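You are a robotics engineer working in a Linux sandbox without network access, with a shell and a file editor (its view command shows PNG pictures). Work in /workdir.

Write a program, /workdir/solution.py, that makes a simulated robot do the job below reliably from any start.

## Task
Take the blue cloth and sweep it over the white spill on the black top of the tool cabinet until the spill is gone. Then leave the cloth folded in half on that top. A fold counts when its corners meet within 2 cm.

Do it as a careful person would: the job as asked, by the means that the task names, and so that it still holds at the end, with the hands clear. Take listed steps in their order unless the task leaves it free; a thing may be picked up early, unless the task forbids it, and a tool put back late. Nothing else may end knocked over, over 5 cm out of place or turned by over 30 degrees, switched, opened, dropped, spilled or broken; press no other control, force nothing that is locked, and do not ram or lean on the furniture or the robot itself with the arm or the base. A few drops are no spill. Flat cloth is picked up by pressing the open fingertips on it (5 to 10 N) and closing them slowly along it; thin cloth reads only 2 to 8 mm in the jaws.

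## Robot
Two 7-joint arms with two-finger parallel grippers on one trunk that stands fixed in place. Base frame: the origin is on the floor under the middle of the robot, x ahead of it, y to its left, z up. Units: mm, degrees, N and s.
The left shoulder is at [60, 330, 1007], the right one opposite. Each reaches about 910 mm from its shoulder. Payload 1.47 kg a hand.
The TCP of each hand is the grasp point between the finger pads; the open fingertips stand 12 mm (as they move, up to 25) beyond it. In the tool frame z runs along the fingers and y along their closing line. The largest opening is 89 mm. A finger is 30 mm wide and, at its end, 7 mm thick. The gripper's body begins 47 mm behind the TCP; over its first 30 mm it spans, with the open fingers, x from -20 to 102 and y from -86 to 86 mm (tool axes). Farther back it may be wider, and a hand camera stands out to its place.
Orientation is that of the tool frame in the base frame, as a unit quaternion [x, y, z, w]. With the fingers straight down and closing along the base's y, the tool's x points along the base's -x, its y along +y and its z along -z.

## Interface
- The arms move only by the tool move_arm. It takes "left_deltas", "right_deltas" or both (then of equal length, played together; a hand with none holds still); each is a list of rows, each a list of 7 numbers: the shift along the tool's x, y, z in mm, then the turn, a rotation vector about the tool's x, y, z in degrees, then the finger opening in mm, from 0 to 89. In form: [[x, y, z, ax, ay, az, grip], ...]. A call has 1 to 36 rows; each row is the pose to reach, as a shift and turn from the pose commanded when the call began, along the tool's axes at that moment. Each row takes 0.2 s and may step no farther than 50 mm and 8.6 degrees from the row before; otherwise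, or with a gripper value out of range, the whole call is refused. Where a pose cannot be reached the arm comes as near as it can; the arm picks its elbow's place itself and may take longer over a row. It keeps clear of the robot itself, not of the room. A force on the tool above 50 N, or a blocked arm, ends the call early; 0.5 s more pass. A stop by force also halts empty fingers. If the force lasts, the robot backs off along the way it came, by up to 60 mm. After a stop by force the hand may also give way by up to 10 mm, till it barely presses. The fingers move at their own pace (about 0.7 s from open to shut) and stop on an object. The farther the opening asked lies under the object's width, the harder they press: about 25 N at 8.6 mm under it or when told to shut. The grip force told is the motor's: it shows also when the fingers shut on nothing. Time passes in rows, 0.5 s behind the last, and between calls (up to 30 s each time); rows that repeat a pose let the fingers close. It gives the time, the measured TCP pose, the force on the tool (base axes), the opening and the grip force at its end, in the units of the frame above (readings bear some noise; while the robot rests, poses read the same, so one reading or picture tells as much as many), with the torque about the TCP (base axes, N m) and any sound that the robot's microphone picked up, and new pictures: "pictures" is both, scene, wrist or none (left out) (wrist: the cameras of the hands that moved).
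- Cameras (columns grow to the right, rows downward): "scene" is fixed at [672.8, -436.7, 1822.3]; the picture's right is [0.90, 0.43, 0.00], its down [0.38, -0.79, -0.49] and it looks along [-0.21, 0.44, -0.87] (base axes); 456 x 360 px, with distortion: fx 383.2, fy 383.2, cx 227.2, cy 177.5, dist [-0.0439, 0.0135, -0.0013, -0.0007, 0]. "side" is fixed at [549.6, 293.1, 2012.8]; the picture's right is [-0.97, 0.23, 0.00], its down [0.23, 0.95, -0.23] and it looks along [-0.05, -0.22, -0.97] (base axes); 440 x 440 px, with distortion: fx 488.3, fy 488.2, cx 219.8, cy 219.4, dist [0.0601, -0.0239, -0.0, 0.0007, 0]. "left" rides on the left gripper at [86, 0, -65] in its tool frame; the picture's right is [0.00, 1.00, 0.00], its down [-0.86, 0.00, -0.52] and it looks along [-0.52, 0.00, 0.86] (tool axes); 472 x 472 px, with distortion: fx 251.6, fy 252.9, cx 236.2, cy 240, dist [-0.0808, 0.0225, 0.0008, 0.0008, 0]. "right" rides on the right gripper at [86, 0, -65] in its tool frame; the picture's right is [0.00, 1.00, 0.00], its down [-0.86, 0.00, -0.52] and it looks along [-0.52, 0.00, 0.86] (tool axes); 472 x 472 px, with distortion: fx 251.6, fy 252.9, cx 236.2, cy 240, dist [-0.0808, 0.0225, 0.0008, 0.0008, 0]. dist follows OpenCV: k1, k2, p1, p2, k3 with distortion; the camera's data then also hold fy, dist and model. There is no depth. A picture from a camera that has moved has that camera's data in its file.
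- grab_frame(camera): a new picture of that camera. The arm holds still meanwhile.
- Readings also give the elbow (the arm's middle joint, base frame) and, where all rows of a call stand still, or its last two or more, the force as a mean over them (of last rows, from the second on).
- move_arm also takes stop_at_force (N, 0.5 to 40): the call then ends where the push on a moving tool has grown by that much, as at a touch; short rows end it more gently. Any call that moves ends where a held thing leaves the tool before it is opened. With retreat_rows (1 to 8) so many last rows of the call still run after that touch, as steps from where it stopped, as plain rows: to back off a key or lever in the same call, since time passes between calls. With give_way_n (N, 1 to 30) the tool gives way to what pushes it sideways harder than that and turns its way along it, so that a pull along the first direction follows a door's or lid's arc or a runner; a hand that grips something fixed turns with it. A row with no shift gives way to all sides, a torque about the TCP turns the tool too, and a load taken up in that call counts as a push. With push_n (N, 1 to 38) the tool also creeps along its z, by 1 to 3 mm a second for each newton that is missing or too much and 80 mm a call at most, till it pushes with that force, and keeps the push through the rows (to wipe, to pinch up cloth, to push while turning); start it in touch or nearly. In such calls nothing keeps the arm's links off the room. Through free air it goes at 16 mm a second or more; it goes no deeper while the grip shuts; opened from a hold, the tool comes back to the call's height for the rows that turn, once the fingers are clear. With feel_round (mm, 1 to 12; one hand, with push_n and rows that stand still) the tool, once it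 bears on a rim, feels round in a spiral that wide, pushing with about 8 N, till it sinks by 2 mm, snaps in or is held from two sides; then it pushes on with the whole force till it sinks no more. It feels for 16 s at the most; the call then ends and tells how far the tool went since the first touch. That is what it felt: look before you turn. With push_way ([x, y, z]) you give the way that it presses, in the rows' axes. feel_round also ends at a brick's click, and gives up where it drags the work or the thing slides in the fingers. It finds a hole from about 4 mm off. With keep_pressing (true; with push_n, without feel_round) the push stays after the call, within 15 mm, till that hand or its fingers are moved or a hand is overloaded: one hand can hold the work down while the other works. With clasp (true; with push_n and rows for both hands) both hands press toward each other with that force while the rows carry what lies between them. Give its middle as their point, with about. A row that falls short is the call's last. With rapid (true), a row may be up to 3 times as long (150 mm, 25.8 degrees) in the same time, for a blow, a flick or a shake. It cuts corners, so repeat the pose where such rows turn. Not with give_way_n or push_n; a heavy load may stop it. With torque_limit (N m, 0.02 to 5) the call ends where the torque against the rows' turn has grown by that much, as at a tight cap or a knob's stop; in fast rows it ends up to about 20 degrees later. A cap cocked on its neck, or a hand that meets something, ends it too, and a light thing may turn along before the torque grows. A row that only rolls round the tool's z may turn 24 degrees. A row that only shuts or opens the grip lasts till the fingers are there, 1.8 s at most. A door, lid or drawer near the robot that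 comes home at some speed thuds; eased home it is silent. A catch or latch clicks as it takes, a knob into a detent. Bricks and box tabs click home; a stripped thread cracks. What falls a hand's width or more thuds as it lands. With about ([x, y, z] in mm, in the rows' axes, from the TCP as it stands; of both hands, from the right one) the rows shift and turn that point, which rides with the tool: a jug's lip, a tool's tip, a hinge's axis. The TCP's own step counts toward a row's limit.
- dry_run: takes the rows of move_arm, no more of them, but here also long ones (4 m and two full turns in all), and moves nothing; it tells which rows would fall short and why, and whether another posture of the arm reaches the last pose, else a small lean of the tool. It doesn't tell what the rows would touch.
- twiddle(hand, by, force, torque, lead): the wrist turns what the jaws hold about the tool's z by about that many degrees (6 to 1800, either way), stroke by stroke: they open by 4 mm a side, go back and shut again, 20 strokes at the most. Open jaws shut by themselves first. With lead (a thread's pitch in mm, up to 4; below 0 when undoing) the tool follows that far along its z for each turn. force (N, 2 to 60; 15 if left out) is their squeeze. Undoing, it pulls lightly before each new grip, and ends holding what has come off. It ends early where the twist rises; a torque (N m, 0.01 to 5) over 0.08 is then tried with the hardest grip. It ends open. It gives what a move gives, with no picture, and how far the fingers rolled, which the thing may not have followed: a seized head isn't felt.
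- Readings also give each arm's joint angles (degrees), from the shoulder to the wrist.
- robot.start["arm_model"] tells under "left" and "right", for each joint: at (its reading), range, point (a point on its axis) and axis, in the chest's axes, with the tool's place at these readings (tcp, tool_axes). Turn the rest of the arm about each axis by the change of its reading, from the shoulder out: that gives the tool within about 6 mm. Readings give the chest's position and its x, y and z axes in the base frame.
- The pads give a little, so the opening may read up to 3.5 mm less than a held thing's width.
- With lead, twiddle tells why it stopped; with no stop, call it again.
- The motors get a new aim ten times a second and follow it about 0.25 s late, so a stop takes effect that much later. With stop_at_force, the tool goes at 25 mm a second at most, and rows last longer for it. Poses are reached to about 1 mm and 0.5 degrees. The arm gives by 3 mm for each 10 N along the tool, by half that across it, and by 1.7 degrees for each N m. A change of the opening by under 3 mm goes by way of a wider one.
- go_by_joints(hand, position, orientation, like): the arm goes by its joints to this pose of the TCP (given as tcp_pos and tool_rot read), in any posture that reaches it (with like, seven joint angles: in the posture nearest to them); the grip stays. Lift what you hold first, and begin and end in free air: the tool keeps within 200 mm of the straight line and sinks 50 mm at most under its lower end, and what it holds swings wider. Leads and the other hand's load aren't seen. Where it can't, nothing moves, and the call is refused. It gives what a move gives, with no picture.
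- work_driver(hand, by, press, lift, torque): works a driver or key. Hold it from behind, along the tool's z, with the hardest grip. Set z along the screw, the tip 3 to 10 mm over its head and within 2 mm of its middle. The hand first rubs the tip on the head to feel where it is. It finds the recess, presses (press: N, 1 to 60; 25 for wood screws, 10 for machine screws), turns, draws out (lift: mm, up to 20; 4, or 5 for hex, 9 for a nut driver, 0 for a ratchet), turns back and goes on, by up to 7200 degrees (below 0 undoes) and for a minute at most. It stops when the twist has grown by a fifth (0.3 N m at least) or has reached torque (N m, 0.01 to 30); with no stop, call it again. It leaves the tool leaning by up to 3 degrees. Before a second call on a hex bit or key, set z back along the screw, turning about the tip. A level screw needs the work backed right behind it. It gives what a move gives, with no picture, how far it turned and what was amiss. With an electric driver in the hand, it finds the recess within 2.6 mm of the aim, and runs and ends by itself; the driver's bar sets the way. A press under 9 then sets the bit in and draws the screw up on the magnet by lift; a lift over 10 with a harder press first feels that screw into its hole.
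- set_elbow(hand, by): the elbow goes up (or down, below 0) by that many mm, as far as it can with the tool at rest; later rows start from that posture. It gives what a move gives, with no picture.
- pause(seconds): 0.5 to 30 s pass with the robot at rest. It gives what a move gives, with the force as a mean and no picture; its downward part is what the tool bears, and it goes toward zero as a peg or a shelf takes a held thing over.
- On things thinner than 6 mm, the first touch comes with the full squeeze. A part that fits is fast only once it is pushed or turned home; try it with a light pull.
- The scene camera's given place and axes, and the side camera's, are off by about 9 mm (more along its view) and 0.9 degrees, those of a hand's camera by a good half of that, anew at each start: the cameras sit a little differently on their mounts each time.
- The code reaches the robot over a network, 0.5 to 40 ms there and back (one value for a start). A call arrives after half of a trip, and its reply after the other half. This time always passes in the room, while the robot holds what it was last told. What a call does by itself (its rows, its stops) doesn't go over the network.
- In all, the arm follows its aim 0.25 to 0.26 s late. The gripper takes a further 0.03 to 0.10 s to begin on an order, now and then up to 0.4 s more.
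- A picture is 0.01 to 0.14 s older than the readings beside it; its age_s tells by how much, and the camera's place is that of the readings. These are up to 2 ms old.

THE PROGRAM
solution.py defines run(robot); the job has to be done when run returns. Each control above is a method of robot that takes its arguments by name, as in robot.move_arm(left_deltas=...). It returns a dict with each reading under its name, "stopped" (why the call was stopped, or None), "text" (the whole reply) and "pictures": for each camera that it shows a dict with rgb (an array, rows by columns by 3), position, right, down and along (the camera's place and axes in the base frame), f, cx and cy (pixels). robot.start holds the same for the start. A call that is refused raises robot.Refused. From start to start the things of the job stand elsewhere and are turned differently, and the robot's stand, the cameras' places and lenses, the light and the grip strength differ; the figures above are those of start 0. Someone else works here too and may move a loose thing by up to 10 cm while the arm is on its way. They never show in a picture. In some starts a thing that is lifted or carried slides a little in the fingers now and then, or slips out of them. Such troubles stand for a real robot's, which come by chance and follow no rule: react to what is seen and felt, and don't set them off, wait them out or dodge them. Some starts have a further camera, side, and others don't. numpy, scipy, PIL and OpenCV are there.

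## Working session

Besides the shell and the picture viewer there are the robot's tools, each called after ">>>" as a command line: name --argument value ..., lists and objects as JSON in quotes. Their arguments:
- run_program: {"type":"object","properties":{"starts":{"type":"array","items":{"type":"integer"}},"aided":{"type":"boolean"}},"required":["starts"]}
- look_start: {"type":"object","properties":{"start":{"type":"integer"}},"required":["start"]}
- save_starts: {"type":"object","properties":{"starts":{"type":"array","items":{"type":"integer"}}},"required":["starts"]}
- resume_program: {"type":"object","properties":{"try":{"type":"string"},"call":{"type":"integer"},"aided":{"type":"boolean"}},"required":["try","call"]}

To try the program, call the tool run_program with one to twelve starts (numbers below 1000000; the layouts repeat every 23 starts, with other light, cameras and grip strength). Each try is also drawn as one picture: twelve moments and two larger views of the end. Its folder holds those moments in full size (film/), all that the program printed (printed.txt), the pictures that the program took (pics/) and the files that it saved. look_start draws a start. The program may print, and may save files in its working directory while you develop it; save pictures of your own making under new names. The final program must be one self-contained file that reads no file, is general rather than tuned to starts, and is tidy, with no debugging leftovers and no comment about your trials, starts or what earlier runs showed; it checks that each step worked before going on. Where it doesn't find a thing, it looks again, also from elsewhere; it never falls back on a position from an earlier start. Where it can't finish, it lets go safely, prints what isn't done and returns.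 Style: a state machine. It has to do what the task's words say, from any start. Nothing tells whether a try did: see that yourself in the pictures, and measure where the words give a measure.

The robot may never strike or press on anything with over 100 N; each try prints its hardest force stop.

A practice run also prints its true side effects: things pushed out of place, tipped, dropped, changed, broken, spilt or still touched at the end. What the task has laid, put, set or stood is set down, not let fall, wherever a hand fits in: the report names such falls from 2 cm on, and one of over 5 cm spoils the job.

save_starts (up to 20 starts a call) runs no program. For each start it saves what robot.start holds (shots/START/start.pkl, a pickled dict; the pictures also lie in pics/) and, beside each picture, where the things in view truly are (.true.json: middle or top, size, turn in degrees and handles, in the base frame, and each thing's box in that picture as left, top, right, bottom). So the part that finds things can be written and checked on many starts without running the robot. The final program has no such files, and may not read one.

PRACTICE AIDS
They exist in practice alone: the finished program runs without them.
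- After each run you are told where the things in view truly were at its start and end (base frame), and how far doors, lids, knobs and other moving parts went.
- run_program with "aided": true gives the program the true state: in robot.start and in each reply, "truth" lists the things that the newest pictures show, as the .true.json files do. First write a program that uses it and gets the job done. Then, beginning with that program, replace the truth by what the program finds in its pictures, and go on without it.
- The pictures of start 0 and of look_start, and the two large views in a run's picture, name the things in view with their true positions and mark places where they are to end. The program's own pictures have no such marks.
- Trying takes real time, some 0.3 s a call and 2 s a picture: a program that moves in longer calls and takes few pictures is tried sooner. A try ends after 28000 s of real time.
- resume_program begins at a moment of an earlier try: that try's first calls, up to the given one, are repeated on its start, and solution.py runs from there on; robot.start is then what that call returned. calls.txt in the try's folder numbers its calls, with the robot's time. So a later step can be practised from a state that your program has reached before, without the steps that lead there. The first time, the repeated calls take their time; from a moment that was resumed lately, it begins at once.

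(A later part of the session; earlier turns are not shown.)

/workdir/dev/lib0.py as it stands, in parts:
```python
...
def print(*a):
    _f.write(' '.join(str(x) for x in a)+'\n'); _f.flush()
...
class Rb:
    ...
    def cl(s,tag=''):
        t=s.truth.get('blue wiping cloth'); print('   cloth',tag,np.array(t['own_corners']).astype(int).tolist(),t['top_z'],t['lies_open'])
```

View /workdir/dev/m1.png

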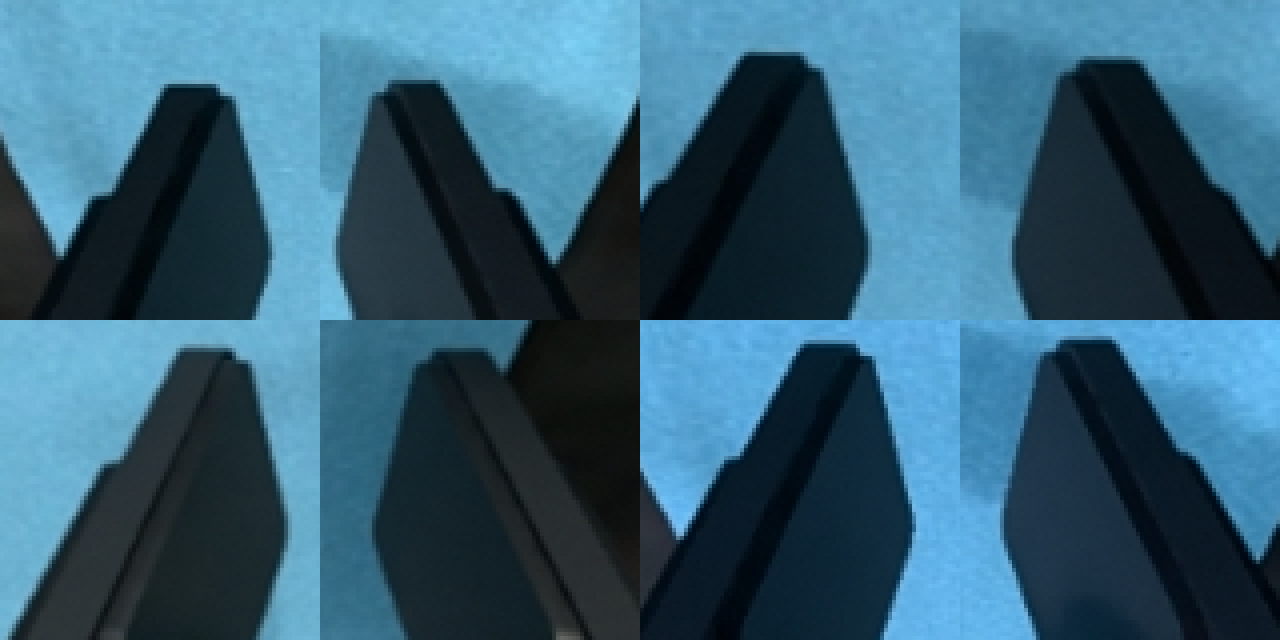

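```bash
cd /workdir; cat > dev/p1_vision.py <<'E'
"""Wipe the white spill off the cabinet's top with the blue cloth, then fold the cloth in half.

Lengths are in mm and angles in degrees, in the robot's base frame.
"""
from collections import Counter
from enum import Enum, auto
from itertools import combinations

import cv2
import numpy as np
from scipy.optimize import least_squares
from scipy.spatial import cKDTree
from scipy.spatial.transform import Rotation

HANDS = ("left", "right")
SIDE = {"left": 1.0, "right": -1.0}

# The hand
TIP = 25.0                          # the shut fingertips stand this far beyond the TCP
GAUGE_GRIP = 60.0                   # opening at which the hand camera is set by its fingertips
FINGER_MARK = (15.0, 34.0, 23.0)    # tool-frame point that the camera then sees as a finger's end
HELD_WIDTH = 1.5                    # shut fingers that read more than this hold cloth

# The work
CLOTH_HEIGHT = 3.0                  # of a flat cloth's outline over the top
PRESS = 7.0                         # N, to pinch and to wipe
HOVER = 70.0                        # fingertip height for a last look before touching
WIPE_GRIP = 36.0
EDGE_GRIP = 36.0
BITE = 26.0                         # how much of an edge goes between the fingers
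INSET = 24.0                        # from a corner along the edge to the fingers' middle
FOLD_LEAN = 12.0

# The map: one cell for each mm, rows along x and columns along y
MAP_ORIGIN = np.array([100.0, -750.0])
MAP_SHAPE = (1000, 1500)
UNSEEN, BARE, CLOTH, WHITE, OTHER = range(5)


class Trouble(Exception):
    """A step did not do what it was meant to."""


# ---------------------------------------------------------------- geometry

def unit(vector):
    return vector / max(np.linalg.norm(vector), 1e-9)


def heading(angle):
    return np.array([np.cos(np.radians(angle)), np.sin(np.radians(angle))])


def bearing(vector):
    return float(np.degrees(np.arctan2(vector[1], vector[0])))


def left_of(vector):
    return np.array([-vector[1], vector[0]])


def turned(points, angle):
    return np.asarray(points) @ np.array([heading(angle), left_of(heading(angle))])


def wrap(angle, period=360.0):
    return (angle + period / 2) % period - period / 2


def at_height(xy, z):
    xy = np.asarray(xy, float)
    return np.concatenate([xy, np.full(xy.shape[:-1] + (1,), z)], axis=-1)


# ---------------------------------------------------------------- masks and maps

def depth_in(mask):
    """For each cell, its distance to the nearest cell outside the mask."""
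    return np.minimum(cv2.distanceTransform(mask.astype(np.uint8), cv2.DIST_L2, 5), 1000.0)


def distance_to(mask):
    """For each cell, its distance to the mask; negative inside it."""
    return depth_in(~mask) - depth_in(mask)


def grown(mask, by):
    return depth_in(~mask) <= by


def shrunk(mask, by):
    return depth_in(mask) > by


def blobs(mask, least):
    """The connected parts of a mask that have at least so many cells, largest first."""
    _, index, stats, _ = cv2.connectedComponentsWithStats(mask.astype(np.uint8), connectivity=4)
    areas = stats[1:, cv2.CC_STAT_AREA]
    return [index == k + 1 for k in np.argsort(-areas)[:40] if areas[k] >= least]


def border(mask):
    """The (column, row) cells along the outside of a blob."""
    contours, _ = cv2.findContours(mask.astype(np.uint8), cv2.RETR_EXTERNAL, cv2.CHAIN_APPROX_NONE)
    return max(contours, key=len)[:, 0].astype(float)


def places(mask):
    return np.argwhere(mask) + MAP_ORIGIN


def read(layer, xy):
    cell = np.clip(np.rint(np.asarray(xy) - MAP_ORIGIN).astype(int), 0, np.array(MAP_SHAPE) - 1)
    return layer[cell[..., 0], cell[..., 1]]


def filled(polygon):
    cells = np.clip(np.rint(polygon - MAP_ORIGIN), -9999, 9999).astype(np.int32)
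    return cv2.fillPoly(np.zeros(MAP_SHAPE, np.uint8), [cells[:, ::-1].copy()], 1) > 0


# ---------------------------------------------------------------- seeing

class View:
    """A hand camera's picture, with each pixel labelled."""

    def __init__(self, picture, opening, mount):
        self.picture = picture
        self.lens = np.array([[picture["f"], 0, picture["cx"]],
                              [0, picture.get("fy", picture["f"]), picture["cy"]], [0, 0, 1]], float)
        self.dist = np.array(picture.get("dist", np.zeros(5)), float)
        self.set_mount(mount)
        self.labels = self.classify(picture["rgb"])
        cv2.fillPoly(self.labels, [self.gripper_outline(opening)], UNSEEN)

    def set_mount(self, mount):
        """Apply a turn (radians) and a shift of the camera on its mount, both in its own axes."""
        axes = np.array([self.picture[name] for name in ("right", "down", "along")], float)
        self.axes = Rotation.from_rotvec(mount[:3]).as_matrix() @ axes
        self.origin = np.array(self.picture["position"], float) + mount[3:] @ axes

    @staticmethod
    def is_blue(rgb):
        red, green, blue = np.moveaxis(rgb.astype(np.float32), -1, 0)
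        return (green - red > 32) & (blue - red > 45) & (blue > green) & (green > 62) & (red < 0.76 * blue)

    @classmethod
    def classify(cls, rgb):
        rgb = cv2.GaussianBlur(np.asarray(rgb, np.float32), (0, 0), 0.6)
        high, low = rgb.max(axis=2), rgb.min(axis=2)
        grey = high - low < 17 + 0.2 * high
        speck = cv2.morphologyEx(low, cv2.MORPH_TOPHAT, np.ones((15, 15), np.uint8)) > 50
        labels = np.full(high.shape, OTHER, np.uint8)
        labels[grey] = BARE
        labels[grey & ((low > 125) | speck)] = WHITE
        labels[cls.is_blue(rgb)] = CLOTH
        return labels

    def to_pixels(self, slopes):
        return np.asarray(slopes) * np.diag(self.lens)[:2] + self.lens[:2, 2]

    def gripper_outline(self, opening):
        half = [(0.2 + opening / 190, 0.06), (0.42 + opening / 150, 0.53), (3, 0.53), (3, 3)]
        return self.to_pixels(half + [(-x, y) for x, y in half[::-1]]).astype(np.int32)

    def pixels(self, points):
        x, y, z = np.moveaxis((points - self.origin) @ self.axes.T, -1, 0)
        x, y = x / np.maximum(z, 1.0), y / np.maximum(z, 1.0)
        k1, k2, p1, p2, k3 = self.dist
        r2 = np.minimum(x * x + y * y, 4.0)
        radial = 1 + r2 * (k1 + r2 * (k2 + r2 * k3))
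        return self.to_pixels(np.stack([x * radial + 2 * p1 * x * y + p2 * (r2 + 2 * x * x),
                                        y * radial + 2 * p2 * x * y + p1 * (r2 + 2 * y * y)], axis=-1))

    def on_plane(self, pixels, z):
        slopes = cv2.undistortPoints(np.asarray(pixels, float).reshape(-1, 1, 2), self.lens, self.dist)[:, 0]
        rays = at_height(slopes, 1.0) @ self.axes
        return self.origin[:2] + rays[:, :2] * (z - self.origin[2]) / np.minimum(rays[:, 2:], -0.05)

    def labels_at(self, xy, z):
        column, row = np.rint(self.pixels(at_height(xy, z))).astype(int).T
        rows, columns = self.labels.shape
        inside = (column >= 0) & (column < columns) & (row >= 0) & (row < rows)
        return np.where(inside, self.labels[row % rows, column % columns], UNSEEN)

    def dark(self):
        return (self.labels == BARE) & (np.max(self.picture["rgb"], axis=2) < 105)

    def cloth_blob(self):
        """The largest broad blue patch that has black around it, or None."""
        for blob in blobs(grown(shrunk(self.labels == CLOTH, 6), 6), 400):
            ring = grown(blob, 9) & ~grown(blob, 4) & (self.labels != UNSEEN)
            if ring.any() and self.dark()[ring].mean() > 0.55:
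                return blob
        return None

    def black_around(self, blob):
        """The black surface that a patch lies on, together with the patch."""
        near, surface = grown(blob, 10), blob
        for part in blobs(shrunk(self.dark(), 3), 50):
            if (part & near).sum() > 0.05 * (near & ~blob).sum():
                surface = surface | grown(part, 3)
        return surface

    def finger_marks(self):
        """The pixels of both fingers' ends as they stand out against the cloth, or None."""
        zoom, marks = 4, []
        for window in ([(-0.62, 0.0), (-0.05, 0.36)], [(0.05, 0.0), (0.62, 0.36)]):
            (left, top), (right, bottom) = self.to_pixels(window).astype(int)
            patch = np.asarray(self.picture["rgb"], np.float32)[top:bottom, left:right]
            patch = cv2.resize(cv2.GaussianBlur(patch, (0, 0), 0.6), None, fx=zoom, fy=zoom)
            fingers = [blob for blob in blobs(~self.is_blue(patch), 150 * zoom ** 2)
                       if blob[-1].any() and not blob[0].any()]
            if not fingers:
                return None
            end = np.argmax(fingers[0].sum(axis=1) > 6 * zoom)
            column = np.nonzero(fingers[0][end:end + 6 * zoom])[1].mean()
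            marks.append(np.array([column + 0.5, end]) / zoom - 0.5 + (left, top))
        return np.array(marks)


def stereo_height(views, patches):
    """The height of the level plane on which two views of one patch agree best."""
    outlines = [np.argwhere(patch)[::7, ::-1] for patch in patches]

    def agreement(z):
        shares = []
        for first, second in ((0, 1), (1, 0)):
            labels = views[second].labels_at(views[first].on_plane(outlines[first], z), z)
            shares.append((labels == CLOTH).sum() / max((labels != UNSEEN).sum(), 0.4 * len(labels)))
        return np.mean(shares)

    heights = min(view.origin[2] for view in views) - np.arange(150.0, 900.0, 2.0)
    scores = np.array([agreement(z) for z in heights])
    if scores.max() < 0.8:
        raise Trouble("the two hand cameras do not agree on the cloth")
    return float(heights[scores > scores.max() - 0.03].mean()) - CLOTH_HEIGHT


def find_top(views, z=None):
    """The height and the map mask of the black top that the cloth lies on."""
    patches = [view.cloth_blob() for view in views]
    if any(patch is None for patch in patches):
        raise Trouble("no blue cloth on a black top is in view")
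    if z is None:
        z = stereo_height(views, patches)
    points = np.vstack([view.on_plane(np.argwhere(view.black_around(patch))[:, ::-1], z)
                        for view, patch in zip(views, patches)])[::3]

    def extent(angle):
        return np.percentile(turned(points, -angle), [0.1, 99.9], axis=0)

    angle = min(np.arange(-45.0, 45.0, 0.5), key=lambda a: np.prod(np.diff(extent(a), axis=0)))
    (x0, y0), (x1, y1) = extent(angle)
    return z, filled(turned([(x0, y0), (x1, y0), (x1, y1), (x0, y1)], angle))


class Cloth:
    """The cloth's outline on the top."""

    def __init__(self, mask):
        self.mask = mask
        self.points = places(mask)
        self.area = len(self.points)
        self.centre = self.points.mean(axis=0)
        self.outline = border(mask)[:, ::-1] + MAP_ORIGIN
        self.corners = self.widest_quadrangle()
        edges = np.roll(self.corners, -1, axis=0) - self.corners
        self.sides = np.linalg.norm(edges, axis=1)
        self.angle = bearing(sum(np.linalg.norm(edge) * heading(4 * bearing(edge)) for edge in edges)) / 4

    def widest_quadrangle(self):
        """Four outline points: near left, near right, far right and far left."""
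        hull = cv2.convexHull(self.outline.astype(np.float32))
        hull = cv2.approxPolyDP(hull, 1.0, True)[:, 0].astype(float)
        if len(hull) < 4:
            hull = np.vstack([hull, (hull[0] + hull[-1]) / 2])
        quad = np.array(max(combinations(hull, 4), key=lambda q: cv2.contourArea(np.array(q, np.float32))))
        return np.array(sorted(quad, key=lambda corner: (bearing(corner - quad.mean(axis=0)) - 90) % 360))

    def corner_angle(self, corner, radius=16.0):
        return 360.0 * (np.linalg.norm(self.points - corner, axis=1) < radius).sum() / (np.pi * radius ** 2)

    def inner_point(self, wish, depth):
        """The point nearest to the wished one that has so much cloth all around it, if any has."""
        depths = read(depth_in(self.mask), self.points)
        deep = self.points[depths >= min(depth, depths.max() - 2)]
        return deep[np.argmin(np.linalg.norm(deep - wish, axis=1))]


class Scene:
    """What some views show of the top, as maps."""

    def __init__(self, views, z, top):
        self.top = top
        cells = places(top)
        seen = np.array([view.labels_at(cells, z + CLOTH_HEIGHT) for view in views])
        slant = np.array([np.linalg.norm(cells - view.origin[:2], axis=1) / (view.origin[2] - z) for view in views])
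        best = np.argmin(slant + 100 * (seen > CLOTH) + 200 * (seen == UNSEEN), axis=0)
        self.layers = np.zeros((len(views),) + MAP_SHAPE, np.uint8)
        self.layers[:, top] = seen
        self.labels = np.zeros(MAP_SHAPE, np.uint8)
        self.labels[top] = seen[best, np.arange(len(cells))]

    def cloth(self):
        blue = self.labels == CLOTH
        parts = blobs(blue & (shrunk(self.top, 14) | grown(shrunk(blue, 9), 15)), 1500)
        if not parts:
            raise Trouble("the cloth is not in view")
        return Cloth(parts[0])

    def spill(self):
        """White patches that lie flat: nothing coloured belongs to them, and no view looks past them."""
        spill = np.zeros(MAP_SHAPE, bool)
        surely_bare = np.any([shrunk(layer == BARE, 8) for layer in self.layers], axis=0)
        inner = shrunk(self.top, 10)
        for layer in self.layers:
            for blob in blobs((layer > CLOTH) & inner & ~grown(shrunk(layer == CLOTH, 2), 7), 8):
                if (layer[blob] == WHITE).mean() > 0.9 and surely_bare[blob].mean() < 0.1:
                    spill |= blob
        return spill

    def things(self, spill):
        """Where other things stand, and where those of them stand that are not plainly flat."""
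        fringe = grown(spill, 8) | grown(self.labels == CLOTH, 4)
        things = grown(shrunk((self.labels > CLOTH) & ~fringe, 4), 4)
        covered = self.layers > CLOTH
        looming = shrunk(covered.any(axis=0) & ~covered.all(axis=0), 12) | ~shrunk(self.top, 3)
        tall = np.zeros(MAP_SHAPE, bool)
        for blob in blobs(grown(shrunk(covered.any(axis=0), 4), 4), 100):
            if (blob & looming).any() and (blob & shrunk(self.top, 25)).any():
                tall |= blob & things
        return things, tall

    def differs_from(self, cloth, tolerance):
        """Whether the cloth is seen to lie elsewhere than it did."""
        distance = distance_to(cloth.mask)
        gone = (self.labels == BARE) & (distance < -tolerance)
        come = (self.labels == CLOTH) & (distance > tolerance) & shrunk(self.top, 25)
        return gone.sum() + come.sum() > 200
E
cat > dev/t1.py <<'E'
import pickle,json,time,sys
exec(open('dev/p1_vision.py').read())
COL=np.array([[60,0,60],[30,30,30],[220,160,60],[255,255,255],[0,140,255]],np.uint8)
def draw(sc,spill=None,things=None,tall=None,cl=None):
    im=COL[sc.labels]
    if spill is not None: im[spill]=(0,255,255); im[things]=(0,200,0); im[tall]=(0,0,255)
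    if cl is not None:
        for c in cl.corners: cv2.circle(im,tuple((c-MAP_ORIGIN)[::-1].astype(int).tolist()),5,(0,0,255),1)
    return im[260:800,470:1280][::-1,::-1]
if __name__=='__main__':
  ims=[]
  for s in (6,8,13,17):
    sh=pickle.load(open(f'runs/007_start{s}/shots.pkl','rb')); t0=time.time()
    vs=[View(x[2],0,np.zeros(6)) for x in sh if x[0]=='survey']
    z,top=find_top(vs); P=places(top)
    sc=Scene(vs,z,top); sp=sc.spill(); th,tall=sc.things(sp); cl=sc.cloth()
    print(s,z,P.min(0),P.max(0),sh[0][3]['tool cabinet top']['top'],cl.corners.tolist(),cl.area,round(cl.angle,1),[round(cl.corner_angle(c)) for c in cl.corners],sp.sum(),places(sp).mean(0),time.time()-t0)
    ims.append(draw(sc,sp,th,tall,cl))
  cv2.imwrite('dev/m1.png',cv2.resize(np.vstack([np.hstack(ims[:2]),np.hstack(ims[2:])]),None,fx=.7,fy=.7,interpolation=cv2.INTER_AREA))
E
python3 dev/t1.py
```

```text
6 967.4 [ 381. -256.] [811. 393.] [600.0, 70.0, 960.0] [[442.0, -4.0], [435.0, -208.0], [643.0, -216.0], [646.0, -12.0]] 44408 -1.8 [110, 104, 115, 107] 4507 [536.09984469 113.46106057] 0.80228590965271
8 959.7000000000003 [ 423. -216.] [866. 451.] [650.0, 120.0, 960.0] [[491.0, 38.0], [486.0, -169.0], [700.0, -174.0], [702.0, 31.0]] 46160 -1.3 [111, 111, 110, 104] 5351 [583.98262007 147.22164081] 0.9051187038421631
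13 942.7999999999997 [ 432. -214.] [881. 464.] [650.0, 120.0, 960.0] [[498.0, 44.0], [493.0, -168.0], [714.0, -173.0], [718.0, 37.0]] 48651 -1.4 [102, 108, 116, 100] 5794 [608.81498101 134.96202969] 1.0463454723358154
17 950.8999999999999 [ 430. -165.] [899. 511.] [650.0, 170.0, 960.0] [[489.0, 94.0], [493.0, -119.0], [717.0, -127.0], [704.0, 89.0]] 50593 0.3 [104, 100, 127, 122] 0 [nan nan] 1.143277883529663/workdir/dev/t1.py:17: RuntimeWarning: Mean of empty slice.
  print(s,z,P.min(0),P.max(0),sh[0][3]['tool cabinet top']['top'],cl.corners.tolist(),cl.area,round(cl.angle,1),[round(cl.corner_angle(c)) for c in cl.corners],sp.sum(),places(sp).mean(0),time.time()-t0)
numpy/_core/_methods.py:136: RuntimeWarning: invalid value encountered in divide
  ret = um.true_divide(
```

View /workdir/dev/m1.png

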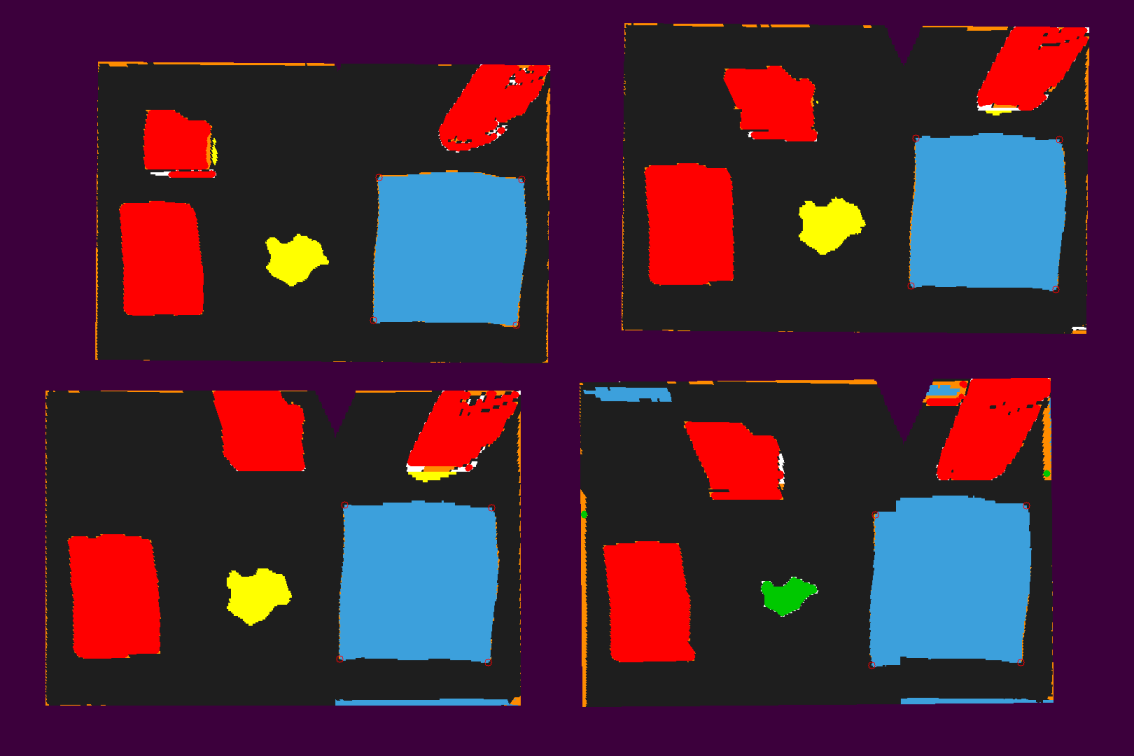

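```bash
cd /workdir; cat > dev/t2.py <<'E'
import pickle,json,time,sys
exec(open('dev/p1_vision.py').read())
np.set_printoptions(precision=1,suppress=True)
def corner_px(v,P):
    q=v.pixels(np.array(P)); 
    if not(10<q[0]<462 and 10<q[1]<462) or v.labels[int(q[1]),int(q[0])]==UNSEEN: return None
    Z=4; m=v.is_blue(cv2.resize(v.picture['rgb'].astype(np.float32),None,fx=Z,fy=Z)); 
    b=blobs(m&grown(shrunk(m,30),70),5000)[0]; c=(border(b)+.5)/Z-.5; ctr=c.mean(0)
    near=np.linalg.norm(c-q,axis=1)<35
    if not near.any(): return None
    k=40; a=np.roll(c,k,0)-c; bb=np.roll(c,-k,0)-c; cs=(a*bb).sum(1)/np.linalg.norm(a,axis=1)/np.linalg.norm(bb,axis=1)
    i=np.argmax(np.where(near,cs,-9)); L=[]
    for sg in(1,-1):
        p=c[(i+sg*np.arange(10,50))%len(c)]; u,s,vt=np.linalg.svd(p-p.mean(0)); L.append((vt[1],vt[1]@p.mean(0)))
    r=np.linalg.solve([L[0][0],L[1][0]],[L[0][1],L[1][1]])
    return r if 4<r[0]<468 else None
def fit(obs):
    def res(x):
        r=[x[:3]/0.02*0.5,x[3:6]/10*0.5]
        for v,P,q,o in obs: v.set_mount(x[:6]); r.append(v.pixels(np.array(P)+o*x[6])-q)
        r.append([(x[6]-0.7)*3])
        return np.concatenate(r)
    return least_squares(res,np.zeros(7),loss='soft_l1')
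if __name__=='__main__':
  for s in (6,8,13,17):
    sh=pickle.load(open(f'runs/007_start{s}/shots.pkl','rb')); st=pickle.load(open(f'shots/{s}/start.pkl','rb'))
    C=np.array(sh[0][3]['blue wiping cloth']['own_corners'])
    obs=[]
    for p,CC in [(st['pictures']['left'],C)]+[(x[2],np.array(x[3]['blue wiping cloth']['own_corners'])) for x in sh if x[1]=='left' and x[0] in('survey','over','cal','twin')]:
        v=View(p,60,np.zeros(6))
        for P in CC:
            q=corner_px(v,P)
            if q is not None: obs.append((v,P,q,unit(P-CC.mean(0))))
    r=fit(obs); print(s,len(obs),np.degrees(r.x[:3]).round(2).tolist(),r.x[3:],np.abs(r.fun[6:]).mean().round(2),np.abs(r.fun[6:]).max().round(1))
    x=[x for x in sh if x[0]=='cal'][0]; v=View(x[2],80,r.x[:6]); m=v.finger_marks(); 
    if m is None: continue
    R=Rotation.from_quat(x[4]['left_tool_rot']); o=R.inv().apply(v.origin-x[4]['left_tcp_pos'])
    d=R.inv().apply(at_height(cv2.undistortPoints(m.reshape(-1,1,2),v.lens,v.dist)[:,0],1)@v.axes)
    print('   ',x[4]['left_gripper_width'],[o+dd*(15-o[0])/dd[0] for dd in d])
E
python3 dev/t2.py
```

```text
6 9 [0.25, -0.28, -0.43] [-0.8 -5.5 -6.3  0.8] 0.58 2.1
    80.3 [array([ 15. , -45.6,  16.2]), array([15. , 43.5, 15.8])]
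8 7 [0.15, -0.25, 0.29] [-1.2  0.7  9.5  0.7] 0.58 2.7
    79.5 [array([ 15. , -45.6,  16.8]), array([15. , 42.7, 16.6])]
13 8 [0.06, 0.34, 0.55] [-1.7  2.4 -1.1  0.9] 0.36 1.2
17 10 [0.37, 0.37, -0.21] [-0.1  2.6 -1.1  0.8] 0.55 1.8
    80.0 [array([ 15. , -44.4,  15.9]), array([15. , 44.5, 16.3])]
```

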